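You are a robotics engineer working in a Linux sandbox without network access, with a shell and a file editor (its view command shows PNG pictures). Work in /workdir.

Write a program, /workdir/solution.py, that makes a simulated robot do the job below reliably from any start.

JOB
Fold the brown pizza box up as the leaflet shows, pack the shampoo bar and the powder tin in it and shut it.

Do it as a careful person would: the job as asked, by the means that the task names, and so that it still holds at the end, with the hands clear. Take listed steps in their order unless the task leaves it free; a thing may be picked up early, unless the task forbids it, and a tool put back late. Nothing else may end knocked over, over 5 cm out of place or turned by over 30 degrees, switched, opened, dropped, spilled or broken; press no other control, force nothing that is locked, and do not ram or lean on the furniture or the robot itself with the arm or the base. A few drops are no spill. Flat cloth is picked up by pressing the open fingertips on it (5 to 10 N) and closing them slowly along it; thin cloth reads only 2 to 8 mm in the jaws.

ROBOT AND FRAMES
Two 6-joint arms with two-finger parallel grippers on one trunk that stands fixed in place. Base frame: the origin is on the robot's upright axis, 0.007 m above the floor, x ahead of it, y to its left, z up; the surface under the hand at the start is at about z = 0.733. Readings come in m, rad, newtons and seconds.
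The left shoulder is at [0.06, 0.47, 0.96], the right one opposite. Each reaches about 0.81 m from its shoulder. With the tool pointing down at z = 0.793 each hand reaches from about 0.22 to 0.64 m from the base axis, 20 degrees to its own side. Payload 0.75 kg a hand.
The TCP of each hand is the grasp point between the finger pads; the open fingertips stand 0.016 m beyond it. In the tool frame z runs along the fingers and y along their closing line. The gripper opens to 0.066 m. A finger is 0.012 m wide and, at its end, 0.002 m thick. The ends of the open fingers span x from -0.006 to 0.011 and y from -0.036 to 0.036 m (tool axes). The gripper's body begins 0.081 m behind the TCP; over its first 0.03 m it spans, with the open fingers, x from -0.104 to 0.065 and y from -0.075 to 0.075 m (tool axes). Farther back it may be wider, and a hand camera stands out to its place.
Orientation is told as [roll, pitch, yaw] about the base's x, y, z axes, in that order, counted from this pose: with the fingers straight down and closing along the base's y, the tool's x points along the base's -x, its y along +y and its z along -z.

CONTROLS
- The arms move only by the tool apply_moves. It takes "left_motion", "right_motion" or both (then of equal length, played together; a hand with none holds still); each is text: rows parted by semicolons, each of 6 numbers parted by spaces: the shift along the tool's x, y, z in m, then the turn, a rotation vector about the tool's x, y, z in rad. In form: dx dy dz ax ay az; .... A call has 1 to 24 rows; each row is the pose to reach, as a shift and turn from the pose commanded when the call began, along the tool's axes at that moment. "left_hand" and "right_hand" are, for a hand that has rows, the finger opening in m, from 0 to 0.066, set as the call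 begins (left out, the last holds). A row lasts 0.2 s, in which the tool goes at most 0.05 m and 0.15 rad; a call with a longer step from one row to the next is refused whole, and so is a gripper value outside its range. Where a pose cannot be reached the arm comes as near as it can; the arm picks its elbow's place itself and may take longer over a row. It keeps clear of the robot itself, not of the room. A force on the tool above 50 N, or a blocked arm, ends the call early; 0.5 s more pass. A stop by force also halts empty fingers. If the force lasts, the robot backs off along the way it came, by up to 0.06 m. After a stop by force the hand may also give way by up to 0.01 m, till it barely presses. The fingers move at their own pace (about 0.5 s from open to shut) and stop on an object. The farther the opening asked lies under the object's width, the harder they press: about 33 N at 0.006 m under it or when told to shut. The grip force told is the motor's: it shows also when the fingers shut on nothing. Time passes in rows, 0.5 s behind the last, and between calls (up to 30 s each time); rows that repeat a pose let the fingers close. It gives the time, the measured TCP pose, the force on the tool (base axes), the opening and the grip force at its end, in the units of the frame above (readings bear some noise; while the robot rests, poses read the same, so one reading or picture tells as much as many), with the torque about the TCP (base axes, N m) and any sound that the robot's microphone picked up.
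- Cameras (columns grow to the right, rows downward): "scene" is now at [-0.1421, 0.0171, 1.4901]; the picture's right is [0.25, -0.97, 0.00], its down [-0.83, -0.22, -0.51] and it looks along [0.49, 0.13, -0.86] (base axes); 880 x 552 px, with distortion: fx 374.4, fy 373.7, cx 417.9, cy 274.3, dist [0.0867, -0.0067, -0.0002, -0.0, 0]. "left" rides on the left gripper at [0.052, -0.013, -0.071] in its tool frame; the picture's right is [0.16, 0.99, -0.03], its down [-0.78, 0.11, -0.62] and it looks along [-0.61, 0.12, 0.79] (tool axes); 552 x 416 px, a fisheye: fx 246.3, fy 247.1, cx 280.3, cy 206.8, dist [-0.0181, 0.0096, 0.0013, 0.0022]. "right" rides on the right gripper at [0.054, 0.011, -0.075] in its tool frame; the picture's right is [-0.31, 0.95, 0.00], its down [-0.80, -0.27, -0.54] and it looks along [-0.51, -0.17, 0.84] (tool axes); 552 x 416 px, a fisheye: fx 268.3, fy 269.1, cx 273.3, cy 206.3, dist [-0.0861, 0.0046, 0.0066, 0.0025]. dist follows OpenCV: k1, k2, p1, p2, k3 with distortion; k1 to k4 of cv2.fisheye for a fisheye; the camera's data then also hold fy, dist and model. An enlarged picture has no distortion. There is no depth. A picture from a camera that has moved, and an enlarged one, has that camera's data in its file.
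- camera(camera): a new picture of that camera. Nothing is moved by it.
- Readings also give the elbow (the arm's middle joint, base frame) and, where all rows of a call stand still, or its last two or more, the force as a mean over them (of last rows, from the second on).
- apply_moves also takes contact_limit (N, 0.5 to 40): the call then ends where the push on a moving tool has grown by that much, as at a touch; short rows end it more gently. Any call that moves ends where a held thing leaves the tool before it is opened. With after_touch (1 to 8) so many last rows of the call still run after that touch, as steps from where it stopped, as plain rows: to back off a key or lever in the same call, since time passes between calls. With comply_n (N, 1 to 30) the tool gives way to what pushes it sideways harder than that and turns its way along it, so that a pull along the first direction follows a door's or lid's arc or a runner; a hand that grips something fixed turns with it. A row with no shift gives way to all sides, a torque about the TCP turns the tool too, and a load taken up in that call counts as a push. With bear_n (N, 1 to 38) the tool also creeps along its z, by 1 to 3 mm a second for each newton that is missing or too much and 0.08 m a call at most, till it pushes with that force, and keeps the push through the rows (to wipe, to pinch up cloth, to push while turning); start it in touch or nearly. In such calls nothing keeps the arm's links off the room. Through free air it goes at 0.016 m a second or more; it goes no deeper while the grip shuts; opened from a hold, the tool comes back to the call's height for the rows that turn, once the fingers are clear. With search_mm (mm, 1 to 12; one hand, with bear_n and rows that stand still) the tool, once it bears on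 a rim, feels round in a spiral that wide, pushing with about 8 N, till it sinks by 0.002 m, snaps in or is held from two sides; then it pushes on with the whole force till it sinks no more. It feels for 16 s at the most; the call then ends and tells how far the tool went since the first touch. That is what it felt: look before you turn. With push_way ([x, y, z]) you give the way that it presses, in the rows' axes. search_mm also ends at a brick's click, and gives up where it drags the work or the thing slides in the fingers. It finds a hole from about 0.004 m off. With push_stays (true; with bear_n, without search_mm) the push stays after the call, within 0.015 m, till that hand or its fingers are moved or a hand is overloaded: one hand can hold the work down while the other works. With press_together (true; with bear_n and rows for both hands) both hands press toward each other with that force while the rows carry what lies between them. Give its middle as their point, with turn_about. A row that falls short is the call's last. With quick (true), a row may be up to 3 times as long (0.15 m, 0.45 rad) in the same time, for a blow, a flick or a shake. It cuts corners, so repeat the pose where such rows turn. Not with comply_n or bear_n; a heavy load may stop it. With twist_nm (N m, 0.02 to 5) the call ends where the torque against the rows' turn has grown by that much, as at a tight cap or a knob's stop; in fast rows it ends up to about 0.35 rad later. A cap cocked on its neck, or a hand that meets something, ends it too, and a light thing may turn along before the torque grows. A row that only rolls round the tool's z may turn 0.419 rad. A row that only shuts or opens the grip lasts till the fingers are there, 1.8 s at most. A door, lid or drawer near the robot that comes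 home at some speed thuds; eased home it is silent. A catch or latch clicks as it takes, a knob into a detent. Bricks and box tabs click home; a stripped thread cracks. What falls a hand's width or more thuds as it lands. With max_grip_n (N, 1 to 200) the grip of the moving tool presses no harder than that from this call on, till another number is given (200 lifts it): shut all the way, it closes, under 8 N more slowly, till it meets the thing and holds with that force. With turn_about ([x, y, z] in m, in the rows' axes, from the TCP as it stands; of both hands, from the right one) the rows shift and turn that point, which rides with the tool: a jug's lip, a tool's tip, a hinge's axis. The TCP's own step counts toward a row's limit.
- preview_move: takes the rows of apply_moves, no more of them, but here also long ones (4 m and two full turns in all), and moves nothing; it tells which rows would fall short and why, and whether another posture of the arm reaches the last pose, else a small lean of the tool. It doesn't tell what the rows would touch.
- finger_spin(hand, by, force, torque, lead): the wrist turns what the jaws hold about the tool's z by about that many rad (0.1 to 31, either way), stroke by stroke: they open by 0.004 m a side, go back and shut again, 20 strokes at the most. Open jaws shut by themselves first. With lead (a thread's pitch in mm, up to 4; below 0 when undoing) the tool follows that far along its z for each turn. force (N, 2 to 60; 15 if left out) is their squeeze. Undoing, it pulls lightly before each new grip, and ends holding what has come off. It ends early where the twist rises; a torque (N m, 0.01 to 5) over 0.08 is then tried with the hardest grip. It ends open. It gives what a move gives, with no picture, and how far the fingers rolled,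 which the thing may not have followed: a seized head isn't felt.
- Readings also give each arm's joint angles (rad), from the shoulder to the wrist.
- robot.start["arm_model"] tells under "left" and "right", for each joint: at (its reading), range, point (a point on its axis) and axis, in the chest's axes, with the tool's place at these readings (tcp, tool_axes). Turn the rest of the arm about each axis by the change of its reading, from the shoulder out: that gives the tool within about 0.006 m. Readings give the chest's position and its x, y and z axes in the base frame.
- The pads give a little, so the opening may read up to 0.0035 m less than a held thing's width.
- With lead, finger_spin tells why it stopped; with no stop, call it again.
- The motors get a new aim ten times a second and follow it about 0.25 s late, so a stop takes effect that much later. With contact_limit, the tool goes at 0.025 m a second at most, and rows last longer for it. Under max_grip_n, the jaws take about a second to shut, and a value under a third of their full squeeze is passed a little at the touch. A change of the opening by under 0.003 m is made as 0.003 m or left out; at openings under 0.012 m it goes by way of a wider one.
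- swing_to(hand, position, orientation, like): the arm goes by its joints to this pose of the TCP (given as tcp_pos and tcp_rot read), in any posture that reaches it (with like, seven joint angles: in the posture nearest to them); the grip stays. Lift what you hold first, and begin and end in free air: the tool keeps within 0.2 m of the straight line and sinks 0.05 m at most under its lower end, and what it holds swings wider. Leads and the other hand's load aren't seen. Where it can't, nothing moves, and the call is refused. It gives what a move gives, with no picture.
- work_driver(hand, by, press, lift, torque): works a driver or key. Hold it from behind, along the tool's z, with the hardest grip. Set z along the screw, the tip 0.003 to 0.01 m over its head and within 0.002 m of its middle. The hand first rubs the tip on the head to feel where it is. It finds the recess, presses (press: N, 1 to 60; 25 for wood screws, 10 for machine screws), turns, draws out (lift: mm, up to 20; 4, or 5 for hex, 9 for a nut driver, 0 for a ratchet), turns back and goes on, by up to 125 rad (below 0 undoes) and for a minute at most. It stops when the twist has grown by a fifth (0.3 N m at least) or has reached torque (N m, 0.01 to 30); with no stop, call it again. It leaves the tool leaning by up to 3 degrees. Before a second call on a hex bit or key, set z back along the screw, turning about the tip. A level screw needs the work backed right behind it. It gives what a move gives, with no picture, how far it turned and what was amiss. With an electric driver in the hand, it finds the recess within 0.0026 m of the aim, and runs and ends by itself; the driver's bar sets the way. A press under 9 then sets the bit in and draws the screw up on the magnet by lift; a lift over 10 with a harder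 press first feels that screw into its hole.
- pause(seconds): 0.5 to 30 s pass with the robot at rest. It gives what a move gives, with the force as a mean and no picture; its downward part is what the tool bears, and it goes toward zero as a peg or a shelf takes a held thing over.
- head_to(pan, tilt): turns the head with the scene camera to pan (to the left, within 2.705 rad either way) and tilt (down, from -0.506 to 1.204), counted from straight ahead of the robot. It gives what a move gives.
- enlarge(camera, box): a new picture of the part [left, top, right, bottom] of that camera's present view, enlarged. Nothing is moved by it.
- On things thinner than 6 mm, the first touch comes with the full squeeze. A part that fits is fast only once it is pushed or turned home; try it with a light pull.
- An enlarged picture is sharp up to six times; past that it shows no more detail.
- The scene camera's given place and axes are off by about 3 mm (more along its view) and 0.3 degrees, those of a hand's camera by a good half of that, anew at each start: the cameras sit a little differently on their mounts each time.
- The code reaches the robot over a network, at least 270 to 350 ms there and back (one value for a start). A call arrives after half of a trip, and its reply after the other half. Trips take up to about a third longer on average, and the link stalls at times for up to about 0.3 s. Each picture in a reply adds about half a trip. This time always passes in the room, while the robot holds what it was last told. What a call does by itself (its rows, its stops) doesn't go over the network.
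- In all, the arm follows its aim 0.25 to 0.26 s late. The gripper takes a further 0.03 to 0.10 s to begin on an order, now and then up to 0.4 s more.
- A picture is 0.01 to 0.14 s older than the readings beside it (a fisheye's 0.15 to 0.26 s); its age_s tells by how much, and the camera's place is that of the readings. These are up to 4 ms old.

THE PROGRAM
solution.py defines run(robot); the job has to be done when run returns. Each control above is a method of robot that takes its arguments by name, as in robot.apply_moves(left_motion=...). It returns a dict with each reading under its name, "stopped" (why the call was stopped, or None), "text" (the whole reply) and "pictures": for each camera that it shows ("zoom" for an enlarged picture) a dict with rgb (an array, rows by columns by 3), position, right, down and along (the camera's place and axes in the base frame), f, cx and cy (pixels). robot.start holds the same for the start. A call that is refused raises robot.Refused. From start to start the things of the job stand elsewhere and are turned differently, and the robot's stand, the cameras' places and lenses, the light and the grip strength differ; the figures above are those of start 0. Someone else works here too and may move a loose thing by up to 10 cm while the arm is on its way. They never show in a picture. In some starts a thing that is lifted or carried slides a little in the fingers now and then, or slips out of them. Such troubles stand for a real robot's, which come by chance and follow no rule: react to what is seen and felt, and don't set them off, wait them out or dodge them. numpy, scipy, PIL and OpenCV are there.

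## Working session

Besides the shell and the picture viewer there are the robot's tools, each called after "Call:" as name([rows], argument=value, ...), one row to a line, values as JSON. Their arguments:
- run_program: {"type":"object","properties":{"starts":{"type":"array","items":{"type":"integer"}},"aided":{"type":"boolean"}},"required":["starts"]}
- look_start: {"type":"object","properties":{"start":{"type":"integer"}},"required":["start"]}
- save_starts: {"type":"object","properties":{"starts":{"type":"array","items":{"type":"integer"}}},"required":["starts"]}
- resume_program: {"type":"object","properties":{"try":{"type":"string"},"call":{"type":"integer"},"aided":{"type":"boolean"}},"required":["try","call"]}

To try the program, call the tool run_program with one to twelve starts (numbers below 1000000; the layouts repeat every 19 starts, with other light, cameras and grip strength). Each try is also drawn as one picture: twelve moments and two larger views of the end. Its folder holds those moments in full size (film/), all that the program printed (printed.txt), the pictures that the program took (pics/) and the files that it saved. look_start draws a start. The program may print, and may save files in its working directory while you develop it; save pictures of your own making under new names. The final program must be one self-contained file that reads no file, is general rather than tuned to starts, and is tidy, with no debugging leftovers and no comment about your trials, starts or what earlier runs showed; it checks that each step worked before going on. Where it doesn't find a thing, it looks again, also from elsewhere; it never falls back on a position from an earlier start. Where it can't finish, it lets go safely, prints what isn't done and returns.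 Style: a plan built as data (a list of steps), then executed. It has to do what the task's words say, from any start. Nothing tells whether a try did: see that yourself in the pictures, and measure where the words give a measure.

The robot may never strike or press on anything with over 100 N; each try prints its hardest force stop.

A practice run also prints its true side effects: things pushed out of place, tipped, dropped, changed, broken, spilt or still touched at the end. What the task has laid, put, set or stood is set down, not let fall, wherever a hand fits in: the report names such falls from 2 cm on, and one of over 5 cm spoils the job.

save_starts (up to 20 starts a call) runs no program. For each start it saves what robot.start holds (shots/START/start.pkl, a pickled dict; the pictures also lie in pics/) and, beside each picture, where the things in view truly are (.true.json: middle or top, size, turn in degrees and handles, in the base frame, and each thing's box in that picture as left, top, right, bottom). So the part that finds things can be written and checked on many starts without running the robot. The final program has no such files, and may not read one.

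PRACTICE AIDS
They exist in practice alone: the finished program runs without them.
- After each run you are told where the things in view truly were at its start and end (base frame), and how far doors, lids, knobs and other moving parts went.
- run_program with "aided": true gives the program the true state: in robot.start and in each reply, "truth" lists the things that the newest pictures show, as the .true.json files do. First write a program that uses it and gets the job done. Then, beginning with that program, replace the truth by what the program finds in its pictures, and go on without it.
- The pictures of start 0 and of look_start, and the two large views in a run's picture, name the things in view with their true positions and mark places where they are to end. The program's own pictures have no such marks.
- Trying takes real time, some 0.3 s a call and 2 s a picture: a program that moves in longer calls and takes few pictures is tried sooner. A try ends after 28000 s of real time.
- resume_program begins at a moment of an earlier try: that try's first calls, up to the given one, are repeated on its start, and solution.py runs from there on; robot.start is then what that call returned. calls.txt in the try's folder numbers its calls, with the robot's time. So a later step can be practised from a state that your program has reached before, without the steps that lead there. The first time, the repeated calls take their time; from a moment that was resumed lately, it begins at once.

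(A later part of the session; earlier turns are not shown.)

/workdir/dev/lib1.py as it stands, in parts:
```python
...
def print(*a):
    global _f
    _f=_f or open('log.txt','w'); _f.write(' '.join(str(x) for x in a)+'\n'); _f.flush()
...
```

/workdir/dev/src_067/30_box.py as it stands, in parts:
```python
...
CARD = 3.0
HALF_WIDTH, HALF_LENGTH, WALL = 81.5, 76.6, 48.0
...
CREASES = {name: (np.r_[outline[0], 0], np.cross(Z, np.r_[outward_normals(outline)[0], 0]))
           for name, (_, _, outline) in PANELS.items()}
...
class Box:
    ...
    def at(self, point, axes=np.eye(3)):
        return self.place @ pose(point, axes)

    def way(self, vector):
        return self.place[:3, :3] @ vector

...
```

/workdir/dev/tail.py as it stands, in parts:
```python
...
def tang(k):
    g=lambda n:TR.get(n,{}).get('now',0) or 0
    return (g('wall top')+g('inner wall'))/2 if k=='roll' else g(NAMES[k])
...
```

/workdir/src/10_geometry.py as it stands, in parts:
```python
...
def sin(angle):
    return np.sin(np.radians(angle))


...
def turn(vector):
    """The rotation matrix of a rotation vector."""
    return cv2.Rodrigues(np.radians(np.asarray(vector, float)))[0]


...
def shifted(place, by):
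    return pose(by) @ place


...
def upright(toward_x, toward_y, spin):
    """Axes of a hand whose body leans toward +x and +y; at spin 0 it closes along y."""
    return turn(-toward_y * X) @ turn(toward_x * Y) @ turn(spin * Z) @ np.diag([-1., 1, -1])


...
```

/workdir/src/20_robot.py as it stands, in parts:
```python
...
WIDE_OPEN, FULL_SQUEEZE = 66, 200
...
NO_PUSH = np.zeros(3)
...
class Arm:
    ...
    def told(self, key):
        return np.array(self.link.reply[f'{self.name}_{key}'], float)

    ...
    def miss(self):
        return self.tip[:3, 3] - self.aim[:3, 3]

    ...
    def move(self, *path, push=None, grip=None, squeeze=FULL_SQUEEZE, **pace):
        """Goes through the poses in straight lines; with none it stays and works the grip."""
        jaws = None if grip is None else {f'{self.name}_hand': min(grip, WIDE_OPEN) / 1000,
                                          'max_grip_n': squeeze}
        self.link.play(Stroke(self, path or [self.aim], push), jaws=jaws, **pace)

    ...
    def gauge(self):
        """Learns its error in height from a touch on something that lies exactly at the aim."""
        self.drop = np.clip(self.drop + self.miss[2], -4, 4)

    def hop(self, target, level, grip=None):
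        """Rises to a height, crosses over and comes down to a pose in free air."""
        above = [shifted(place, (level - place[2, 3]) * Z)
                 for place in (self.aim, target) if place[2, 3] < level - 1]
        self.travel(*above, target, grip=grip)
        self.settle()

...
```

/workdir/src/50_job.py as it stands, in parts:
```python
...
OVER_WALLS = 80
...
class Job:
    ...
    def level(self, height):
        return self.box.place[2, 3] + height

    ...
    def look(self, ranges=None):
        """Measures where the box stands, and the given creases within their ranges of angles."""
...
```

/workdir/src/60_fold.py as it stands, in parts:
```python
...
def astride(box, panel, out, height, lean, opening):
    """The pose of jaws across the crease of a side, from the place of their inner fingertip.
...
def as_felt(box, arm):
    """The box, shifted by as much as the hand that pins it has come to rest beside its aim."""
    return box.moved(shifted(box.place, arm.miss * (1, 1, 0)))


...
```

```bash
cd /workdir && cat mk.py | head -40; ls dev/*.py | tr '\n' ' '; sed -n '/^S.*raise the far side/,$p' runs/068_start11/log.txt | grep "pry:\(15\|21\|25\)" | head -3 | cut -c1-140;  for s in 7 3 4; do sed -n '/^S.*raise the far side/,$p' runs/068_start$s/log.txt | grep "pry:\(15\|18\|21\|25\)" | head -4 | cut -c1-140; done
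```

```text
# python mk.py [until=..] [try=045_start4,045_start5 first=.. as=..] [extra=file]
import sys,glob,pickle
A=dict(a.split('=',1) for a in sys.argv[1:]); s=''.join(open(f).read() for f in sorted(glob.glob('/workdir/src/*.py'))); st={}
if 'final' not in A:
    for t in A['try'].split(',') if 'try' in A else []:
        t,_,own=t.partition(':')
        S=pickle.load(open(f"/workdir/runs/{t}/state.pkl",'rb')); first=[k for k in S if k.startswith(own or A['first'])][0]; b=pickle.loads(S[first])
        print(t,'resume at call',b[5]); st[round(b[3]['time_s'],1)]=(A.get('as',first),S[first])
    s+=open('/workdir/dev/tail.py').read()+(open(A['extra']).read() if 'extra' in A else '')+f"\nUNTIL={A.get('until')!r}\nSAVED={st!r}\n"+(f"PLAN=[s._replace(tries={A['tries']}) for s in PLAN]\n" if 'tries' in A else '')
open('/workdir/solution.py','w').write(s); compile(s,'s','exec')
dev/cal0.py dev/cal1.py dev/cal2.py dev/cr.py dev/dry.py dev/dry2.py dev/e1.py dev/e10.py dev/e11.py dev/e12.py dev/e13.py dev/e14.py dev/e15.py dev/e16.py dev/e17.py dev/e18.py dev/e19.py dev/e2.py dev/e20.py dev/e21.py dev/e22.py dev/e23.py dev/e24.py dev/e25.py dev/e26.py dev/e27.py dev/e28.py dev/e29.py dev/e3.py dev/e30.py dev/e31.py dev/e4.py dev/e5.py dev/e6.py dev/e7.py dev/e8.py dev/e9.py dev/fm.py dev/gt.py dev/id.py dev/id2.py dev/id3.py dev/lay.py dev/lib0.py dev/lib1.py dev/lib2.py dev/lk.py dev/pry.py dev/pt.py dev/rl.py dev/sc.py dev/st.py dev/t1.py dev/t2.py dev/tail.py dev/vt.py dev/x1.py dev/x_pry.py m71 raise_side:6/pry:15 r [107 -1.1 2.1] e[1.5 -1.1 0.1] r[0.3 0.1 0.1] w61.7 F[-1 -1 18]
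m74 raise_side:6/pry:21 r [103.8 -1.4 2 ] e[0.6 -0.1 -0 ] r[0.5 -0 0.1] w51.9 F[0 1 30]
m75 raise_side:6/pry:25 r [94 -2.5 17 ] e[-3 -1.3 -2.7] r[1.7 2.3 0.7] w41.4 F[0 -3 28] box[344 -202 750 -173]
m75 raise_side:6/pry:15 r [105.4 -3.8 3.3] e[-0.1 -3.8 1.4] r[0.4 0 -0.2] w62.0 F[3 3 19]
m76 raise_side:6/pry:18 r [102.5 -4.4 2.1] e[0.5 -4.4 0 ] r[0.2 0.1 -0.4] w53.2 F[6 5 9]
m78 raise_side:6/pry:21 r [102.3 -4.5 2.4] e[-0.3 -0.2 0.3] r[0.5 0.2 -0.3] w53.0 F[5 8 32]
m79 raise_side:6/pry:25 r [92.7 -9.1 19 ] e[-3.7 -4.8 -1.1] r[1.3 1.1 -0 ] w44.7 F[4 1 18] fs=41 box[329 -124 737 -167]
m74 raise_side:6/pry:15 r [106.5 -0.5 1.5] e[1 -0.5 -0.4] r[0.2 -0 -0.1] w62.0 F[4 2 18]
m75 raise_side:6/pry:18 r [103 -0.8 2.3] e[1 -0.8 0.2] r[0 -0.2 0 ] w53.6 F[6 1 8]
m77 raise_side:6/pry:21 r [103.1 -1 2 ] e[-0.2 -0.2 -0.1] r[0.1 -0 0 ] w53.2 F[0 1 28]
m78 raise_side:6/pry:25 r [93.4 -1 16.3] e[-3.5 -0.2 -3.8] r[1.6 2.9 0.3] w40.4 F[-2 -6 35]
m72 raise_side:6/pry:15 r [107.4 2.6 3.7] e[1.9 2.6 1.8] r[0.4 -0.2 0.2] w61.5 F[1 1 17]
m73 raise_side:6/pry:18 r [102.5 1.4 2 ] e[0.5 1.4 -0.1] r[0.1 0.2 0.1] w52.2 F[7 5 8]
m75 raise_side:6/pry:21 r [102.4 1.5 1.7] e[0.3 0.1 -0.4] r[-0.1 0.2 -0 ] w52.0 F[-1 -3 30]
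m76 raise_side:6/pry:25 r [92.4 0.7 16.7] e[-3.4 -0.7 -3 ] r[1 1.4 0.6] w40.5 F[-5 -6 35] fs=4 box[341 -150 746 174]
```

```bash
cd /workdir && cat > dev/e32.py <<'E'

def pry2(job, panel, lean, force, bite, stages=(-4,-10,-18,-28,-40)):
    arm, box = job.right, job.box
    span = 5 + WALL; wide = span + 9; narrowest=43
    arm.move(*(astride(box, panel, -7, height, lean, wide) for height in (12, 12)), grip=wide, stride=15, rows=2)
    arm.move(astride(box, panel, -7, CARD, lean, wide), stride=3)
    arm.move(push=-min(force, 15) * Z, rows=3)
    arm.gauge()
    arm.move(astride(box, panel, -6, CARD, lean, span), grip=narrowest, squeeze=6, rows=6)
    box, span = as_felt(box, arm), arm.opening
    o=f'{lean} {force} {bite}: drop {arm.drop:.1f} w{span:.1f}'
    arm.move(astride(box, panel, -6, CARD, lean, span), push=-force * Z, rows=2)
    arm.move(astride(box, panel, -6, CARD, lean, span), grip=narrowest, squeeze=bite, rows=3)
    span=arm.opening; o+=f' w{span:.1f} g{float(arm.told("gripper_force")):.0f}'
    for l in stages:
        arm.move(*(astride(box, panel, -6, CARD, q, span) for q in np.linspace(lean,l,5)[1:])); lean=l
        o+=f' | {l}: a{tang(panel):.0f} w{arm.opening:.1f} F{arm.told("contact_force")[2]:.0f}'
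    print(o)
    span = arm.opening + 4
    arm.move(astride(box, panel, -6, CARD, lean, span), grip=span, push=NO_PUSH, rows=2)
    arm.move(shifted(arm.aim, 8 * Z), rows=2)
    arm.move(astride(box, panel, -6, 55, 0, wide), grip=wide, rows=6)
def extra(job):
    arm,panel=job.right,'far side'
    arm.hop(astride(job.look(), panel, -6, 60, 0, 60), job.level(OVER_WALLS), WIDE_OPEN)
    for a in ((2,29,13),(3.5,29,13),(2,29,17),(3.5,29,17),(1,29,17),(2,29,9),(5,29,13),(3,29,21)):
        job.look(); pry2(job,panel,*a,stages=(-2,-6,-10,-14))
E
python mk.py try=068_start11 "first=raise the far side" "until=raise the far side" extra=dev/e32.py
```

```text
068_start11 resume at call 62
```

Call:
resume_program(try="068_start11", call=62, aided=true)

```text
start 11: the program ran to its end; ended at 332 s after 118 calls; force stops 0; side effects: none; picture: runs/069_start11/film.png
truly, at the start (base frame, m): brown pizza box middle [0.347, -0.2, 0.75], turned -172.0 degrees; shampoo bar middle [0.338, 0.121, 0.763], turned -148.0 degrees; brown pizza box inside top [0.347, -0.202, 0.752], turned -172.0 degrees; powder tin middle [0.41, 0.182, 0.763], turned 169.0 degrees; brown pizza box back wall middle [0.361, -0.3, 0.75], turned to -0.0 degrees (shut 90.0, open 0.0); brown pizza box left side middle [0.452, -0.185, 0.75], turned to -0.0 degrees (shut 90.0, open 0.0); brown pizza box right side middle [0.242, -0.215, 0.75], turned to -0.0 degrees (shut 90.0, open 0.0); brown pizza box left back ear middle [0.465, -0.285, 0.75], turned to 0.0 degrees (shut 90.0, open 0.0); brown pizza box right back ear middle [0.257, -0.314, 0.75], turned to 0.0 degrees (shut 90.0, open 0.0); brown pizza box front wall middle [0.333, -0.1, 0.75], turned to -0.0 degrees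 (shut 90.0, open 0.0); brown pizza box inner wall middle [0.325, -0.046, 0.75], turned to 0.0 degrees (shut 90.0, open 0.0); brown pizza box wall top middle [0.329, -0.073, 0.75], turned to -0.0 degrees (shut 90.0, open 0.0); brown pizza box lid middle [0.374, -0.394, 0.75], turned to 0.0 degrees (shut 90.0, open 0.0); brown pizza box left front ear middle [0.437, -0.084, 0.75], turned to -0.0 degrees (shut 90.0, open 0.0); brown pizza box right front ear middle [0.228, -0.113, 0.75], turned to -0.0 degrees (shut 90.0, open 0.0); goods tray middle [0.375, 0.136, 0.754], turned -56.0 degrees
truly, at the end (base frame, m): brown pizza box middle [0.297, -0.216, 0.75], turned -177.0 degrees; shampoo bar middle [0.338, 0.121, 0.763], turned -148.0 degrees; brown pizza box inside top [0.297, -0.217, 0.752], turned -177.0 degrees; powder tin middle [0.41, 0.182, 0.763], turned 169.0 degrees; brown pizza box left side middle [0.403, -0.21, 0.75], turned to 0.0 degrees (shut 90.0, open 0.0); brown pizza box left front ear middle [0.397, -0.108, 0.75], turned to 0.0 degrees (shut 90.0, open 0.0); brown pizza box left back ear middle [0.407, -0.31, 0.75], turned to 0.2 degrees (shut 90.0, open 0.0); brown pizza box front wall middle [0.292, -0.115, 0.75], turned to 0.1 degrees (shut 90.0, open 0.0); brown pizza box back wall middle [0.302, -0.316, 0.75], turned to -0.0 degrees (shut 90.0, open 0.0); brown pizza box wall top middle [0.291, -0.088, 0.75], turned to -0.0 degrees (shut 90.0, open 0.0); brown pizza box inner wall middle [0.289, -0.061, 0.75], turned to -0.0 degrees (shut 90.0, open 0.0); leaflet middle [0.618, -0.114, 0.882], turned -85.0 degrees; brown pizza box left lid wing middle [0.402, -0.41, 0.75], turned to 0.0 degrees (shut 90.0, open 0.0); brown pizza box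 right side middle [0.192, -0.221, 0.75], turned to 0.0 degrees (shut 90.0, open 0.0); brown pizza box lid middle [0.307, -0.412, 0.75], turned to 0.0 degrees (shut 90.0, open 0.0); brown pizza box right front ear middle [0.187, -0.119, 0.75], turned to 0.0 degrees (shut 90.0, open 0.0)
truly, parts that move: brown pizza box back wall turns from 90 (shut) to 0 (open) degrees: -0 at the start, -0 to -0 on the way, -0 at the end; brown pizza box left side turns from 90 (shut) to 0 (open) degrees: -0 at the start, -0 to 12.9 on the way, 0 at the end; brown pizza box right side turns from 90 (shut) to 0 (open) degrees: -0 at the start, -0 to -0 on the way, 0 at the end; brown pizza box left back ear turns from 90 (shut) to 0 (open) degrees: 0 at the start, 0 to 0.2 on the way, 0.2 at the end; brown pizza box right back ear turns from 90 (shut) to 0 (open) degrees: 0 at the start, 0 to 0 on the way, 0 at the end; brown pizza box front wall turns from 90 (shut) to 0 (open) degrees: -0 at the start, -0 to 0.1 on the way, 0.1 at the end; brown pizza box inner wall turns from 90 (shut) to 0 (open) degrees: 0 at the start, 0 to 0 on the way, -0 at the end; brown pizza box wall top turns from 90 (shut) to 0 (open) degrees: -0 at the start, -0 to -0 on the way, -0 at the end
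2 29 13: drop 0.3 w50.2 w50.0 g11 | -2: a4 w47.0 F18 | -6: a8 w47.0 F20 | -10: a11 w46.8 F19 | -14: a0 w43.5 F19
3.5 29 13: drop 1.3 w46.2 w46.2 g12 | -2: a4 w46.2 F19 | -6: a8 w46.0 F18 | -10: a11 w45.8 F18 | -14: a0 w42.0 F21
2 29 17: drop 0.4 w52.5 w48.5 g13 | -2: a4 w44.9 F19 | -6: a0 w42.2 F21 | -10: a0 w42.2 F22 | -14: a0 w41.8 F20
3.5 29 17: drop 1.3 w47.0 w43.3 g4 | -2: a0 w41.8 F17 | -6: a0 w41.6 F17 | -10: a0 w41.4 F18 | -14: a0 w41.2 F17
1 29 17: drop 0.2 w54.6 w52.7 g15 | -2: a2 w46.4 F18 | -6: a1 w43.7 F18 | -10: a1 w43.5 F16 | -14: a1 w43.3 F18
2 29 9: drop 0.2 w53.3 w53.3 g9 | -2: a6 w53.1 F19 | -6: a10 w52.7 F17 | -10: a13 w52.5 F18 | -14: a0 w42.0 F20
5 29 13: drop 2.5 w43.9 w43.5 g0 | -2: a0 w42.6 F15 | -6: a0 w42.6 F15 | -10: a0 w42.4 F15 | -14: a0 w42.4 F18
3 29 21: drop 0.8 w52.1 w46.2 g18 | -2: a4 w45.1 F18 | -6: a8 w45.1 F18 | -10: a0 w42.0 F18 | -14: a0 w42.0 F19
```

```bash
cd /workdir && grep "pry2" runs/069_start11/log.txt | sed 's/ r\[[^]]*\]//; s/extra:[0-9]*\/pry2//; s/^m[0-9]* [^ ]*://' | sed -n '3,10p;68,75p' | cut -c1-110
python - <<'E'
s=open('/workdir/dev/e32.py').read()
s=s.replace("force, bite, stages","force, bite, L, stages").replace("push=-force * Z, rows=2","push=-force * Z-L*box.way(X), rows=2").replace("{bite}:","{bite} {L}:")
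s=s.replace("((2,29,13),(3.5,29,13),(2,29,17),(3.5,29,17),(1,29,17),(2,29,9),(5,29,13),(3,29,21))","((1.5,29,9,6),(1.5,29,11,6),(1.5,29,13,6),(1.5,29,13,10),(1.5,35,13,10),(1.5,35,15,10))").replace("stages=(-2,-6,-10,-14)","stages=(-4,-10,-14,-18,-22)")
open('/workdir/dev/e32.py','w').write(s)
E
python mk.py try=068_start11 "first=raise the far side" "until=raise the far side" extra=dev/e32.py
```

```text
068_start11 resume at call 62
```

Call:
resume_program(try="068_start11", call=62, aided=true)

```text
start 11: the program ran to its end; ended at 300 s after 94 calls; force stops 0; side effects: none; picture: runs/070_start11/film.png
truly, at the start (base frame, m): brown pizza box middle [0.347, -0.2, 0.75], turned -172.0 degrees; shampoo bar middle [0.338, 0.121, 0.763], turned -148.0 degrees; brown pizza box inside top [0.347, -0.202, 0.752], turned -172.0 degrees; powder tin middle [0.41, 0.182, 0.763], turned 169.0 degrees; brown pizza box back wall middle [0.361, -0.3, 0.75], turned to -0.0 degrees (shut 90.0, open 0.0); brown pizza box left side middle [0.452, -0.185, 0.75], turned to -0.0 degrees (shut 90.0, open 0.0); brown pizza box right side middle [0.242, -0.215, 0.75], turned to -0.0 degrees (shut 90.0, open 0.0); brown pizza box left back ear middle [0.465, -0.285, 0.75], turned to 0.0 degrees (shut 90.0, open 0.0); brown pizza box right back ear middle [0.257, -0.314, 0.75], turned to 0.0 degrees (shut 90.0, open 0.0); brown pizza box front wall middle [0.333, -0.1, 0.75], turned to -0.0 degrees (shut 90.0, open 0.0); brown pizza box inner wall middle [0.325, -0.046, 0.75], turned to 0.0 degrees (shut 90.0, open 0.0); brown pizza box wall top middle [0.329, -0.073, 0.75], turned to -0.0 degrees (shut 90.0, open 0.0); brown pizza box lid middle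 [0.374, -0.394, 0.75], turned to 0.0 degrees (shut 90.0, open 0.0); brown pizza box left front ear middle [0.437, -0.084, 0.75], turned to -0.0 degrees (shut 90.0, open 0.0); brown pizza box right front ear middle [0.228, -0.113, 0.75], turned to -0.0 degrees (shut 90.0, open 0.0); goods tray middle [0.375, 0.136, 0.754], turned -56.0 degrees
truly, at the end (base frame, m): brown pizza box middle [0.274, -0.204, 0.75], turned -175.0 degrees; shampoo bar middle [0.338, 0.121, 0.763], turned -148.0 degrees; brown pizza box inside top [0.274, -0.206, 0.752], turned -175.0 degrees; powder tin middle [0.41, 0.182, 0.763], turned 169.0 degrees; brown pizza box left side middle [0.38, -0.194, 0.75], turned to 0.0 degrees (shut 90.0, open 0.0); brown pizza box left front ear middle [0.37, -0.092, 0.75], turned to 0.1 degrees (shut 90.0, open 0.0); brown pizza box left back ear middle [0.388, -0.294, 0.751], turned to 0.2 degrees (shut 90.0, open 0.0); brown pizza box front wall middle [0.265, -0.104, 0.75], turned to 0.0 degrees (shut 90.0, open 0.0); brown pizza box back wall middle [0.283, -0.304, 0.75], turned to -0.0 degrees (shut 90.0, open 0.0); brown pizza box wall top middle [0.263, -0.076, 0.75], turned to -0.0 degrees (shut 90.0, open 0.0); brown pizza box inner wall middle [0.26, -0.049, 0.75], turned to -0.0 degrees (shut 90.0, open 0.0); brown pizza box left lid wing middle [0.387, -0.394, 0.75], turned to 0.0 degrees (shut 90.0, open 0.0); leaflet middle [0.618, -0.114, 0.882], turned -85.0 degrees; brown pizza box right side middle [0.169, -0.213, 0.75], turned to 0.1 degrees (shut 90.0, open 0.0); brown pizza box lid middle [0.292, -0.399, 0.75], turned to -0.0 degrees (shut 90.0, open 0.0); brown pizza box right lid wing middle [0.197, -0.411, 0.75], turned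 to 0.0 degrees (shut 90.0, open 0.0)
truly, parts that move: brown pizza box back wall turns from 90 (shut) to 0 (open) degrees: -0 at the start, -0 to -0 on the way, -0 at the end; brown pizza box left side turns from 90 (shut) to 0 (open) degrees: -0 at the start, -0 to 14.6 on the way, 0 at the end; brown pizza box right side turns from 90 (shut) to 0 (open) degrees: -0 at the start, -0 to 0.1 on the way, 0.1 at the end; brown pizza box left back ear turns from 90 (shut) to 0 (open) degrees: 0 at the start, 0 to 0.2 on the way, 0.2 at the end; brown pizza box right back ear turns from 90 (shut) to 0 (open) degrees: 0 at the start, 0 to 0.1 on the way, 0.1 at the end; brown pizza box front wall turns from 90 (shut) to 0 (open) degrees: -0 at the start, -0 to 0.1 on the way, 0 at the end; brown pizza box inner wall turns from 90 (shut) to 0 (open) degrees: 0 at the start, 0 to 0 on the way, -0 at the end; brown pizza box wall top turns from 90 (shut) to 0 (open) degrees: -0 at the start, -0 to -0 on the way, -0 at the end
1.5 29 9 6: drop 0.3 w50.4 w49.1 g7 | -4: a4 w47.9 F24 | -10: a10 w47.7 F25 | -14: a14 w47.5 F24 | -18: a0 w43.5 F24 | -22: a0 w43.5 F29
1.5 29 11 6: drop 0.4 w49.8 w48.5 g9 | -4: a5 w47.9 F23 | -10: a11 w47.7 F24 | -14: a15 w47.5 F23 | -18: a0 w43.3 F26 | -22: a0 w43.3 F28
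1.5 29 13 6: drop 0.6 w49.8 w47.7 g13 | -4: a4 w46.2 F22 | -10: a10 w46.0 F25 | -14: a0 w42.0 F26 | -18: a0 w42.0 F26 | -22: a0 w41.8 F28
1.5 29 13 10: drop 0.3 w51.7 w46.0 g8 | -4: a0 w43.3 F27 | -10: a0 w42.2 F28 | -14: a0 w42.2 F30 | -18: a0 w42.2 F33 | -22: a0 w42.2 F36
1.5 35 13 10: drop 0.8 w51.4 w49.3 g11 | -4: a4 w46.4 F28 | -10: a9 w46.4 F32 | -14: a14 w46.2 F34 | -18: a0 w41.4 F36 | -22: a0 w41.4 F37
1.5 35 15 10: drop 0.5 w51.0 w45.6 g8 | -4: a4 w45.4 F30 | -10: a10 w45.1 F32 | -14: a0 w41.6 F36 | -18: a0 w41.6 F39 | -22: a0 w41.6 F44
```

```bash
cd /workdir && cat > dev/e32.py <<'E'

def pry2(job, panel, lean, force, bite, L, rows, out=-6, end=-40):
    arm, box = job.right, job.box
    span = -1 - out + WALL; wide = min(span + 9,66); narrowest=43
    arm.move(*(astride(box, panel, out-1, height, lean, wide) for height in (12, 12)), grip=wide, stride=15, rows=2)
    arm.move(astride(box, panel, out-1, CARD, lean, wide), stride=3)
    arm.move(push=-min(force, 15) * Z, rows=3)
    arm.gauge()
    arm.move(astride(box, panel, out, CARD, lean, span), grip=narrowest, squeeze=6, rows=6)
    box, span = as_felt(box, arm), arm.opening
    o=f'{lean} {force} {bite} {L} {rows}: drop {arm.drop:.1f} w{span:.1f}'
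    arm.move(astride(box, panel, out, CARD, lean, span), push=-force * Z-L*box.way(X), rows=2)
    arm.move(astride(box, panel, out, CARD, lean, span), grip=narrowest, squeeze=bite, rows=3)
    span=arm.opening; o+=f' w{span:.1f} g{float(arm.told("gripper_force")):.0f}'
    arm.move(*(astride(box, panel, out, CARD, q, span) for q in np.linspace(lean,end,rows+1)[1:]),swivel=8.2); lean=end
    a=tang(panel); o+=f' | a{a:.0f} w{arm.opening:.1f} F{arm.told("contact_force")}'
    print(o)
    span = arm.opening + 4
    arm.move(astride(box, panel, out, CARD, lean, span), grip=span, push=NO_PUSH, rows=2)
    arm.move(shifted(arm.aim, 8 * Z), rows=2)
    arm.move(astride(box, panel, -6, 55, 0, wide), grip=wide, rows=6)
    return a
def extra(job):
    arm,panel=job.right,'far side'
    arm.hop(astride(job.look(), panel, -6, 60, 0, 60), job.level(OVER_WALLS), WIDE_OPEN)
    for a in ((1.5,29,7,0,3,-6,-18),(1.5,29,9,0,3,-6,-18),(1.5,29,11,0,3,-6,-18),(1.5,29,13,0,3,-6,-18),(1.5,36,11,0,3,-6,-18),(1.5,36,13,0,3,-6,-18),(1.5,36,13,-4,3,-6,-18),(1.5,36,15,0,3,-11,-18)):
        job.look(); pry2(job,panel,*a)
E
python mk.py try=068_start11 "first=raise the far side" "until=raise the far side" extra=dev/e32.py
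```

```text
068_start11 resume at call 62
```

Call:
resume_program(try="068_start11", call=62, aided=true)

```text
start 11: the program ran to its end; ended at 288 s after 92 calls; force stops 0; side effects: none; picture: runs/071_start11/film.png
truly, at the start (base frame, m): brown pizza box middle [0.347, -0.2, 0.75], turned -172.0 degrees; shampoo bar middle [0.338, 0.121, 0.763], turned -148.0 degrees; brown pizza box inside top [0.347, -0.202, 0.752], turned -172.0 degrees; powder tin middle [0.41, 0.182, 0.763], turned 169.0 degrees; brown pizza box back wall middle [0.361, -0.3, 0.75], turned to -0.0 degrees (shut 90.0, open 0.0); brown pizza box left side middle [0.452, -0.185, 0.75], turned to -0.0 degrees (shut 90.0, open 0.0); brown pizza box right side middle [0.242, -0.215, 0.75], turned to -0.0 degrees (shut 90.0, open 0.0); brown pizza box left back ear middle [0.465, -0.285, 0.75], turned to 0.0 degrees (shut 90.0, open 0.0); brown pizza box right back ear middle [0.257, -0.314, 0.75], turned to 0.0 degrees (shut 90.0, open 0.0); brown pizza box front wall middle [0.333, -0.1, 0.75], turned to -0.0 degrees (shut 90.0, open 0.0); brown pizza box inner wall middle [0.325, -0.046, 0.75], turned to 0.0 degrees (shut 90.0, open 0.0); brown pizza box wall top middle [0.329, -0.073, 0.75], turned to -0.0 degrees (shut 90.0, open 0.0); brown pizza box lid middle [0.374, -0.394, 0.75], turned to 0.0 degrees (shut 90.0, open 0.0); brown pizza box left front ear middle [0.437, -0.084, 0.75], turned to -0.0 degrees (shut 90.0, open 0.0); brown pizza box right front ear middle [0.228, -0.113, 0.75], turned to -0.0 degrees (shut 90.0, open 0.0); goods tray middle [0.375, 0.136, 0.754], turned -56.0 degrees
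truly, at the end (base frame, m): brown pizza box middle [0.34, -0.197, 0.75], turned -178.0 degrees; shampoo bar middle [0.338, 0.121, 0.763], turned -148.0 degrees; brown pizza box inside top [0.34, -0.199, 0.752], turned -178.0 degrees; powder tin middle [0.41, 0.182, 0.763], turned 169.0 degrees; brown pizza box left side middle [0.446, -0.193, 0.75], turned to 0.0 degrees (shut 90.0, open 0.0); brown pizza box left back ear middle [0.45, -0.293, 0.75], turned to 0.0 degrees (shut 90.0, open 0.0); brown pizza box left front ear middle [0.442, -0.091, 0.75], turned to 0.0 degrees (shut 90.0, open 0.0); brown pizza box front wall middle [0.336, -0.097, 0.75], turned to 0.0 degrees (shut 90.0, open 0.0); brown pizza box back wall middle [0.344, -0.298, 0.75], turned to -0.0 degrees (shut 90.0, open 0.0); leaflet middle [0.618, -0.114, 0.882], turned -85.0 degrees; brown pizza box wall top middle [0.335, -0.069, 0.75], turned to -0.0 degrees (shut 90.0, open 0.0); brown pizza box inner wall middle [0.334, -0.042, 0.75], turned to -0.0 degrees (shut 90.0, open 0.0); brown pizza box left lid wing middle [0.444, -0.393, 0.75], turned to 0.0 degrees (shut 90.0, open 0.0); brown pizza box right side middle [0.235, -0.202, 0.75], turned to 0.0 degrees (shut 90.0, open 0.0); brown pizza box lid middle [0.348, -0.393, 0.75], turned to -0.0 degrees (shut 90.0, open 0.0); brown pizza box right back ear middle [0.239, -0.302, 0.75], turned to 0.1 degrees (shut 90.0, open 0.0)
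truly, parts that move: brown pizza box back wall turns from 90 (shut) to 0 (open) degrees: -0 at the start, -0 to 0.1 on the way, -0 at the end; brown pizza box left side turns from 90 (shut) to 0 (open) degrees: -0 at the start, -0 to 1.5 on the way, 0 at the end; brown pizza box right side turns from 90 (shut) to 0 (open) degrees: -0 at the start, -0 to -0 on the way, 0 at the end; brown pizza box left back ear turns from 90 (shut) to 0 (open) degrees: 0 at the start, 0 to 0 on the way, 0 at the end; brown pizza box right back ear turns from 90 (shut) to 0 (open) degrees: 0 at the start, 0 to 0.1 on the way, 0.1 at the end; brown pizza box front wall turns from 90 (shut) to 0 (open) degrees: -0 at the start, -0 to 0.1 on the way, 0 at the end; brown pizza box inner wall turns from 90 (shut) to 0 (open) degrees: 0 at the start, 0 to 0 on the way, -0 at the end; brown pizza box wall top turns from 90 (shut) to 0 (open) degrees: -0 at the start, -0 to -0 on the way, -0 at the end
1.5 29 7 0 3: drop 0.3 w50.4 w50.4 g4 | a0 w42.0 F[ 6.4  7.1 18.1]
1.5 29 9 0 3: drop 0.2 w50.0 w49.8 g9 | a0 w41.6 F[ 5.8  4.9 21.1]
1.5 29 11 0 3: drop 0.3 w49.8 w49.8 g9 | a0 w41.6 F[ 6.8  7.4 18.5]
1.5 29 13 0 3: drop 0.3 w52.1 w48.9 g12 | a0 w41.8 F[ 7.4  6.3 20.7]
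1.5 36 11 0 3: drop 0.2 w49.8 w49.6 g9 | a0 w44.3 F[ 7.8  7.7 26.6]
1.5 36 13 0 3: drop 0.1 w50.8 w50.6 g12 | a0 w42.2 F[ 7.7  6.7 25. ]
1.5 36 13 -4 3: drop 0.4 w49.6 w49.3 g12 | a1 w44.5 F[ 4.2  9.9 24.2]
1.5 36 15 0 3: drop 0.2 w54.0 w53.3 g14 | a0 w41.6 F[ 5.6  7.3 26.3]
```

```bash
cd /workdir && cat > dev/e32.py <<'E'

def pry2(job, panel, lean, force, bite, L, out=-6, skew=0, spin=0, y=0):
    arm, box = job.right, job.box
    def A(out,h,lean,w):
        point, axis = CREASES[panel]
        outward, tilt = np.cross(Z, axis), turn(-lean * axis)@turn(spin*Z)
        inner = outward * (point @ outward + out) + (h + 5.5 * abs(sin(skew))) * Z+y*Y
        return box.at(inner + tilt @ outward * w / 2, tilt @ upright(0, skew, 90))
    span = -1 - out + WALL; wide = min(span + 9,66); narrowest=41
    arm.move(*(A(out-1, height, lean, wide) for height in (12, 12)), grip=wide, stride=15, rows=2)
    arm.move(A(out-1, CARD, lean, wide), stride=3)
    arm.move(push=-min(force, 15) * Z, rows=3)
    arm.gauge()
    arm.move(A(out, CARD, lean, span), grip=narrowest, squeeze=6, rows=6)
    box, span = as_felt(box, arm), arm.opening
    o=f'{lean} {force} {bite} {L} {out} {skew} {spin}: d{arm.drop:.1f} w{span:.1f}'
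    arm.move(A(out, CARD, lean, span), push=-force * Z-L*box.way(X), rows=2)
    arm.move(A(out, CARD, lean, span), grip=narrowest, squeeze=bite, rows=3)
    span=arm.opening; o+=f' w{span:.1f} |'; top=0
    for l in (-3,-8,-11,-13,-15,-17,-19):
        arm.move(*(A(out, CARD, q, span) for q in np.linspace(lean,l,4)[1:])); lean=l
        a=tang(panel); o+=f' {l}:a{a:.1f}w{arm.opening:.1f}g{float(arm.told("gripper_force")):.0f}'
        if a<top: break
        top=a
    print(o,arm.told("contact_force"))
    span = arm.opening + 4
    arm.move(A(out, CARD, lean, span), grip=span, push=NO_PUSH, rows=2)
    arm.move(shifted(arm.aim, 8 * Z), rows=2)
    arm.move(A(-6, 55, 0, wide), grip=wide, rows=6)
def extra(job):
    arm,panel=job.right,'far side'
    arm.hop(astride(job.look(), panel, -6, 60, 0, 60), job.level(OVER_WALLS), WIDE_OPEN)
    for a in ((1.3,40,7,0,-13),(1.3,40,10,0,-13),(1.3,40,13,0,-13),(2.2,40,13,0,-13),(1.3,40,17,0,-13),(1.5,33,12,0,-13,15),(1.5,33,12,0,-13,-15),(1.5,33,12,0,-12,0,10)):
        job.look(); pry2(job,panel,*a)
E
python mk.py try=068_start11 "first=raise the far side" "until=raise the far side" extra=dev/e32.py
```

```text
068_start11 resume at call 62
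```

Call:
resume_program(try="068_start11", call=62, aided=true)

```text
start 11: the program ran to its end; ended at 351 s after 130 calls; force stops 0; side effects: none; picture: runs/072_start11/film.png
truly, at the start (base frame, m): brown pizza box middle [0.347, -0.2, 0.75], turned -172.0 degrees; shampoo bar middle [0.338, 0.121, 0.763], turned -148.0 degrees; brown pizza box inside top [0.347, -0.202, 0.752], turned -172.0 degrees; powder tin middle [0.41, 0.182, 0.763], turned 169.0 degrees; brown pizza box back wall middle [0.361, -0.3, 0.75], turned to -0.0 degrees (shut 90.0, open 0.0); brown pizza box left side middle [0.452, -0.185, 0.75], turned to -0.0 degrees (shut 90.0, open 0.0); brown pizza box right side middle [0.242, -0.215, 0.75], turned to -0.0 degrees (shut 90.0, open 0.0); brown pizza box left back ear middle [0.465, -0.285, 0.75], turned to 0.0 degrees (shut 90.0, open 0.0); brown pizza box right back ear middle [0.257, -0.314, 0.75], turned to 0.0 degrees (shut 90.0, open 0.0); brown pizza box front wall middle [0.333, -0.1, 0.75], turned to -0.0 degrees (shut 90.0, open 0.0); brown pizza box inner wall middle [0.325, -0.046, 0.75], turned to 0.0 degrees (shut 90.0, open 0.0); brown pizza box wall top middle [0.329, -0.073, 0.75], turned to -0.0 degrees (shut 90.0, open 0.0); brown pizza box lid middle [0.374, -0.394, 0.75], turned to 0.0 degrees (shut 90.0, open 0.0); brown pizza box left front ear middle [0.437, -0.084, 0.75], turned to -0.0 degrees (shut 90.0, open 0.0); brown pizza box right front ear middle [0.228, -0.113, 0.75], turned to -0.0 degrees (shut 90.0, open 0.0); goods tray middle [0.375, 0.136, 0.754], turned -56.0 degrees
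truly, at the end (base frame, m): brown pizza box middle [0.313, -0.204, 0.75], turned -177.0 degrees; shampoo bar middle [0.338, 0.121, 0.763], turned -148.0 degrees; brown pizza box inside top [0.313, -0.206, 0.752], turned -177.0 degrees; powder tin middle [0.41, 0.182, 0.763], turned 169.0 degrees; brown pizza box left side middle [0.418, -0.199, 0.755], turned to 11.5 degrees (shut 90.0, open 0.0); brown pizza box left front ear middle [0.412, -0.096, 0.755], turned to 0.0 degrees (shut 90.0, open 0.0); brown pizza box left back ear middle [0.423, -0.299, 0.755], turned to 0.0 degrees (shut 90.0, open 0.0); brown pizza box front wall middle [0.307, -0.103, 0.75], turned to 0.0 degrees (shut 90.0, open 0.0); brown pizza box back wall middle [0.318, -0.305, 0.75], turned to -0.0 degrees (shut 90.0, open 0.0); brown pizza box wall top middle [0.306, -0.076, 0.75], turned to -0.0 degrees (shut 90.0, open 0.0); leaflet middle [0.618, -0.114, 0.882], turned -85.0 degrees; brown pizza box inner wall middle [0.305, -0.049, 0.75], turned to -0.0 degrees (shut 90.0, open 0.0); brown pizza box left lid wing middle [0.418, -0.398, 0.75], turned to 0.0 degrees (shut 90.0, open 0.0); brown pizza box right side middle [0.207, -0.21, 0.75], turned to 0.0 degrees (shut 90.0, open 0.0); brown pizza box right front ear middle [0.202, -0.107, 0.75], turned to 0.0 degrees (shut 90.0, open 0.0); brown pizza box lid middle [0.323, -0.4, 0.75], turned to -0.0 degrees (shut 90.0, open 0.0)
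truly, parts that move: brown pizza box back wall turns from 90 (shut) to 0 (open) degrees: -0 at the start, -0 to 0.1 on the way, -0 at the end; brown pizza box left side turns from 90 (shut) to 0 (open) degrees: -0 at the start, -0 to 29.8 on the way, 11.5 at the end; brown pizza box right side turns from 90 (shut) to 0 (open) degrees: -0 at the start, -0 to -0 on the way, 0 at the end; brown pizza box left back ear turns from 90 (shut) to 0 (open) degrees: 0 at the start, 0 to 0 on the way, 0 at the end; brown pizza box right back ear turns from 90 (shut) to 0 (open) degrees: 0 at the start, 0 to 0 on the way, 0 at the end; brown pizza box front wall turns from 90 (shut) to 0 (open) degrees: -0 at the start, -0 to -0 on the way, 0 at the end; brown pizza box inner wall turns from 90 (shut) to 0 (open) degrees: 0 at the start, 0 to 0 on the way, -0 at the end; brown pizza box wall top turns from 90 (shut) to 0 (open) degrees: -0 at the start, -0 to -0 on the way, -0 at the end
1.3 40 7 0 -13 0 0: d0.4 w59.4 w59.4 | -3:a5.5w59.2g4 -8:a11.2w58.8g9 -11:a0.0w40.1g0 [ 3.3  4.5 33.1]
1.3 40 10 0 -13 0 0: d0.2 w58.8 w58.8 | -3:a5.8w58.6g8 -8:a11.3w58.2g9 -11:a14.1w58.0g8 -13:a0.1w42.0g0 [ 4.4  5.7 30.4]
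1.3 40 13 0 -13 0 0: d0.4 w59.2 w59.0 | -3:a5.2w58.8g12 -8:a11.4w58.6g10 -11:a14.8w58.0g11 -13:a0.1w40.3g0 [ 3.   4.1 31.9]
2.2 40 13 0 -13 0 0: d-0.1 w59.0 w58.8 | -3:a6.4w58.8g11 -8:a12.1w58.4g10 -11:a15.4w57.8g11 -13:a16.5w57.5g11 -15:a0.8w42.6g0 [ 7.2  7.2 32.1]
1.3 40 17 0 -13 0 0: d0.2 w58.2 w57.8 | -3:a6.4w57.3g15 -8:a11.4w51.9g12 -11:a12.8w46.0g16 -13:a14.4w45.8g16 -15:a16.1w45.8g16 -17:a17.7w45.4g15 -19:a1.7w38.4g0 [12.4  7.2 26.2]
1.5 33 12 0 -13 15 0: d0.2 w59.6 w59.6 | -3:a8.2w59.2g10 -8:a13.5w58.6g9 -11:a16.2w55.2g8 -13:a17.5w51.9g8 -15:a18.3w46.4g9 -17:a19.7w46.0g9 -19:a21.6w45.8g10 [10.2  5.6 20. ]
1.5 33 12 0 -13 -15 0: d0.1 w61.7 w61.5 | -3:a11.6w60.9g10 -8:a16.8w60.5g10 -11:a20.2w60.1g9 -13:a22.5w59.0g9 -15:a24.2w57.3g9 -17:a26.2w55.0g9 -19:a26.9w51.9g8 [ 9.7  5.2 23.2]
1.5 33 12 0 -12 0 10: d0.6 w59.2 w59.0 | -3:a15.3w58.6g10 -8:a20.9w57.1g10 -11:a23.6w54.6g9 -13:a25.1w50.6g8 -15:a26.1w47.3g9 -17:a27.9w46.6g10 -19:a29.8w46.4g10 [ 8.1  5.  19.8]
```

```bash
cd /workdir && python - <<'E'
import re
s=open('/workdir/dev/e32.py').read()
s=re.sub(r"for a in \(\(.*\)\):","for a in ((2.2,33,13,0,-13,15),(2.2,33,13,0,-13,-15),(2.2,33,13,0,-13,25)):",s).replace("(-3,-8,-11,-13,-15,-17,-19)","(-3,-8,-12,-16,-20,-25,-30,-35)").replace("job.look(); pry2(job,panel,*a)","job.look(); pry2(job,panel,*a)\n        if tang(panel)>1: break")
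open('/workdir/dev/e32.py','w').write(s)
E
python mk.py try=068_start11 "first=raise the far side" "until=raise the far side" extra=dev/e32.py
```

```text
068_start11 resume at call 62
```

Call:
resume_program(try="068_start11", call=62, aided=true)

```text
start 11: the program ran to its end; ended at 220 s after 45 calls; force stops 0; side effects: none; picture: runs/073_start11/film.png
truly, at the start (base frame, m): brown pizza box middle [0.347, -0.2, 0.75], turned -172.0 degrees; shampoo bar middle [0.338, 0.121, 0.763], turned -148.0 degrees; brown pizza box inside top [0.347, -0.202, 0.752], turned -172.0 degrees; powder tin middle [0.41, 0.182, 0.763], turned 169.0 degrees; brown pizza box back wall middle [0.361, -0.3, 0.75], turned to -0.0 degrees (shut 90.0, open 0.0); brown pizza box left side middle [0.452, -0.185, 0.75], turned to -0.0 degrees (shut 90.0, open 0.0); brown pizza box right side middle [0.242, -0.215, 0.75], turned to -0.0 degrees (shut 90.0, open 0.0); brown pizza box left back ear middle [0.465, -0.285, 0.75], turned to 0.0 degrees (shut 90.0, open 0.0); brown pizza box right back ear middle [0.257, -0.314, 0.75], turned to 0.0 degrees (shut 90.0, open 0.0); brown pizza box front wall middle [0.333, -0.1, 0.75], turned to -0.0 degrees (shut 90.0, open 0.0); brown pizza box inner wall middle [0.325, -0.046, 0.75], turned to 0.0 degrees (shut 90.0, open 0.0); brown pizza box wall top middle [0.329, -0.073, 0.75], turned to -0.0 degrees (shut 90.0, open 0.0); brown pizza box lid middle [0.374, -0.394, 0.75], turned to 0.0 degrees (shut 90.0, open 0.0); brown pizza box left front ear middle [0.437, -0.084, 0.75], turned to -0.0 degrees (shut 90.0, open 0.0); brown pizza box right front ear middle [0.228, -0.113, 0.75], turned to -0.0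 degrees (shut 90.0, open 0.0); goods tray middle [0.375, 0.136, 0.754], turned -56.0 degrees
truly, at the end (base frame, m): brown pizza box middle [0.338, -0.198, 0.75], turned -172.0 degrees; shampoo bar middle [0.338, 0.121, 0.763], turned -148.0 degrees; brown pizza box inside top [0.339, -0.2, 0.752], turned -172.0 degrees; powder tin middle [0.41, 0.182, 0.763], turned 169.0 degrees; brown pizza box left side middle [0.443, -0.184, 0.751], turned to 0.7 degrees (shut 90.0, open 0.0); brown pizza box left front ear middle [0.428, -0.082, 0.751], turned to 0.0 degrees (shut 90.0, open 0.0); brown pizza box left back ear middle [0.457, -0.283, 0.751], turned to 0.0 degrees (shut 90.0, open 0.0); brown pizza box front wall middle [0.324, -0.099, 0.75], turned to 0.0 degrees (shut 90.0, open 0.0); leaflet middle [0.618, -0.114, 0.882], turned -85.0 degrees; brown pizza box back wall middle [0.352, -0.298, 0.75], turned to -0.0 degrees (shut 90.0, open 0.0); brown pizza box wall top middle [0.32, -0.072, 0.75], turned to -0.0 degrees (shut 90.0, open 0.0); brown pizza box inner wall middle [0.317, -0.045, 0.75], turned to -0.0 degrees (shut 90.0, open 0.0); brown pizza box left lid wing middle [0.461, -0.382, 0.75], turned to 0.0 degrees (shut 90.0, open 0.0); brown pizza box right side middle [0.234, -0.213, 0.75], turned to 0.0 degrees (shut 90.0, open 0.0); brown pizza box lid middle [0.366, -0.393, 0.75], turned to -0.0 degrees (shut 90.0, open 0.0); brown pizza box right front ear middle [0.219, -0.112, 0.75], turned to 0.0 degrees (shut 90.0, open 0.0)
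truly, parts that move: brown pizza box back wall turns from 90 (shut) to 0 (open) degrees: -0 at the start, -0 to -0 on the way, -0 at the end; brown pizza box left side turns from 90 (shut) to 0 (open) degrees: -0 at the start, -0 to 14.8 on the way, 0.7 at the end; brown pizza box right side turns from 90 (shut) to 0 (open) degrees: -0 at the start, -0 to -0 on the way, 0 at the end; brown pizza box left back ear turns from 90 (shut) to 0 (open) degrees: 0 at the start, 0 to 0 on the way, 0 at the end; brown pizza box right back ear turns from 90 (shut) to 0 (open) degrees: 0 at the start, 0 to 0 on the way, 0 at the end; brown pizza box front wall turns from 90 (shut) to 0 (open) degrees: -0 at the start, -0 to -0 on the way, 0 at the end; brown pizza box inner wall turns from 90 (shut) to 0 (open) degrees: 0 at the start, 0 to 0 on the way, -0 at the end; brown pizza box wall top turns from 90 (shut) to 0 (open) degrees: -0 at the start, -0 to -0 on the way, -0 at the end
2.2 33 13 0 -13 15 0: d-0.2 w58.8 w58.6 | -3:a6.8w54.8g10 -8:a11.7w49.3g10 -12:a14.8w46.0g10 -16:a0.0w41.2g0 [ 6.9  4.9 24.7]
2.2 33 13 0 -13 -15 0: d-0.1 w60.3 w60.1 | -3:a5.8w59.6g11 -8:a11.4w56.9g10 -12:a12.1w46.4g11 -16:a0.7w41.2g0 [ 8.2  3.4 23.7]
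2.2 33 13 0 -13 25 0: d0.0 w58.8 w58.4 | -3:a7.5w54.0g10 -8:a12.4w48.3g9 -12:a0.7w42.0g0 [ 6.6  5.  25.9]
```

```bash
cd /workdir && cat >> dev/e32.py <<'E'
def ear(job, panel, lean, force, bite, skew=0, y=92):
    arm, box = job.right, job.box
    def A(out,h,lean,w):
        point, axis = CREASES[panel]
        outward, tilt = np.cross(Z, axis), turn(-lean * axis)
        inner = outward * (point @ outward + out) + (h + 5.5 * abs(sin(skew))) * Z+y*Y
        return box.at(inner + tilt @ outward * w / 2, tilt @ upright(0, skew, 90))
    wide=58; out=3
    arm.move(*(A(-4, height, lean, wide) for height in (30, 12)), grip=wide, stride=15, rows=2)
    arm.move(A(-4, CARD, lean, wide), stride=3)
    arm.move(push=-8 * Z, rows=3)
    arm.gauge()
    arm.move(A(out, CARD, lean, 44), grip=34, squeeze=8, rows=7)
    box, span = as_felt(box, arm), arm.opening
    o=f'ear {lean} {force} {bite} {skew}: d{arm.drop:.1f} z{arm.miss[2]:.1f} w{span:.1f}'
    arm.move(A(out, CARD, lean, span), push=-force * Z, rows=2)
    arm.move(A(out, CARD, lean, span), grip=34, squeeze=bite, rows=3)
    span=arm.opening; o+=f' w{span:.1f} |'; top=0
    for l in (-3,-8,-12,-16,-20,-25,-30,-35):
        arm.move(*(A(out, CARD, q, span) for q in np.linspace(lean,l,4)[1:])); lean=l
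        a=tang(panel); o+=f' {l}:a{a:.1f}w{arm.opening:.1f}g{float(arm.told("gripper_force")):.0f}'
        if a<top+0.5: break
        top=a
    print(o,arm.told("contact_force"))
    span = arm.opening + 4
    arm.move(A(out, CARD, lean, span), grip=span, push=NO_PUSH, rows=2)
    arm.move(shifted(arm.aim, 8 * Z), rows=2)
    arm.move(A(-6, 55, 0, wide), grip=wide, rows=6)
def extra(job):
    arm,panel=job.right,'far side'
    arm.hop(astride(job.look(), panel, -6, 60, 0, 60), job.level(OVER_WALLS), WIDE_OPEN)
    for a in ((2,25,20,0,-92),(2,25,20,15,-92),(2,35,30,15,-92)):
        job.look(); ear(job,panel,*a)
        if tang(panel)>1: break
E
python mk.py try=068_start11 "first=raise the far side" "until=raise the far side" extra=dev/e32.py
```

```text
068_start11 resume at call 62
```

Call:
resume_program(try="068_start11", call=62, aided=true)

```text
start 11: the program ran to its end; ended at 185 s after 22 calls; force stops 0; side effects: none; picture: runs/074_start11/film.png
truly, at the start (base frame, m): brown pizza box middle [0.347, -0.2, 0.75], turned -172.0 degrees; shampoo bar middle [0.338, 0.121, 0.763], turned -148.0 degrees; brown pizza box inside top [0.347, -0.202, 0.752], turned -172.0 degrees; powder tin middle [0.41, 0.182, 0.763], turned 169.0 degrees; brown pizza box back wall middle [0.361, -0.3, 0.75], turned to -0.0 degrees (shut 90.0, open 0.0); brown pizza box left side middle [0.452, -0.185, 0.75], turned to -0.0 degrees (shut 90.0, open 0.0); brown pizza box right side middle [0.242, -0.215, 0.75], turned to -0.0 degrees (shut 90.0, open 0.0); brown pizza box left back ear middle [0.465, -0.285, 0.75], turned to 0.0 degrees (shut 90.0, open 0.0); brown pizza box right back ear middle [0.257, -0.314, 0.75], turned to 0.0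 degrees (shut 90.0, open 0.0); brown pizza box front wall middle [0.333, -0.1, 0.75], turned to -0.0 degrees (shut 90.0, open 0.0); brown pizza box inner wall middle [0.325, -0.046, 0.75], turned to 0.0 degrees (shut 90.0, open 0.0); brown pizza box wall top middle [0.329, -0.073, 0.75], turned to -0.0 degrees (shut 90.0, open 0.0); brown pizza box lid middle [0.374, -0.394, 0.75], turned to 0.0 degrees (shut 90.0, open 0.0); brown pizza box left front ear middle [0.437, -0.084, 0.75], turned to -0.0 degrees (shut 90.0, open 0.0); brown pizza box right front ear middle [0.228, -0.113, 0.75], turned to -0.0 degrees (shut 90.0, open 0.0); goods tray middle [0.375, 0.136, 0.754], turned -56.0 degrees
truly, at the end (base frame, m): brown pizza box middle [0.346, -0.205, 0.75], turned -172.0 degrees; shampoo bar middle [0.338, 0.121, 0.763], turned -148.0 degrees; brown pizza box inside top [0.346, -0.206, 0.752], turned -172.0 degrees; powder tin middle [0.41, 0.182, 0.763], turned 169.0 degrees; brown pizza box left back ear middle [0.464, -0.289, 0.756], turned to 1.0 degrees (shut 90.0, open 0.0); brown pizza box left side middle [0.45, -0.19, 0.755], turned to 11.7 degrees (shut 90.0, open 0.0); brown pizza box back wall middle [0.361, -0.304, 0.75], turned to -0.2 degrees (shut 90.0, open 0.0); brown pizza box left lid wing middle [0.469, -0.388, 0.75], turned to 0.0 degrees (shut 90.0, open 0.0); brown pizza box lid middle [0.374, -0.399, 0.75], turned to 0.1 degrees (shut 90.0, open 0.0); brown pizza box left front ear middle [0.436, -0.088, 0.755], turned to -0.1 degrees (shut 90.0, open 0.0); leaflet middle [0.618, -0.114, 0.882], turned -85.0 degrees; brown pizza box right back ear middle [0.256, -0.319, 0.751], turned to -0.0 degrees (shut 90.0, open 0.0); brown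 pizza box front wall middle [0.332, -0.105, 0.75], turned to 0.2 degrees (shut 90.0, open 0.0); brown pizza box lid flap middle [0.387, -0.489, 0.75], turned to 0.0 degrees (shut 90.0, open 0.0); brown pizza box right side middle [0.242, -0.22, 0.751], turned to 0.2 degrees (shut 90.0, open 0.0); brown pizza box right lid wing middle [0.28, -0.415, 0.75], turned to 0.2 degrees (shut 90.0, open 0.0)
truly, parts that move: brown pizza box back wall turns from 90 (shut) to 0 (open) degrees: -0 at the start, -1.3 to -0 on the way, -0.2 at the end; brown pizza box left side turns from 90 (shut) to 0 (open) degrees: -0 at the start, -0.2 to 30.5 on the way, 11.7 at the end; brown pizza box right side turns from 90 (shut) to 0 (open) degrees: -0 at the start, -0 to 0.2 on the way, 0.2 at the end; brown pizza box left back ear turns from 90 (shut) to 0 (open) degrees: 0 at the start, -2.4 to 7 on the way, 1 at the end; brown pizza box right back ear turns from 90 (shut) to 0 (open) degrees: 0 at the start, 0 to 0 on the way, -0 at the end; brown pizza box front wall turns from 90 (shut) to 0 (open) degrees: -0 at the start, -0 to 0.3 on the way, 0.2 at the end; brown pizza box inner wall turns from 90 (shut) to 0 (open) degrees: 0 at the start, 0 to 0 on the way, 0 at the end; brown pizza box wall top turns from 90 (shut) to 0 (open) degrees: -0 at the start, -0 to -0 on the way, -0 at the end
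ear 2 25 20 0: d-0.0 z-1.3 w42.0 w41.6 | -3:a2.0w41.6g18 -8:a6.5w41.6g18 -12:a10.1w41.6g18 -16:a13.5w41.6g19 -20:a16.9w41.4g18 -25:a21.6w41.6g18 -30:a26.7w41.4g18 -35:a30.5w41.4g18 [-1.4 -4.9 21. ]
```

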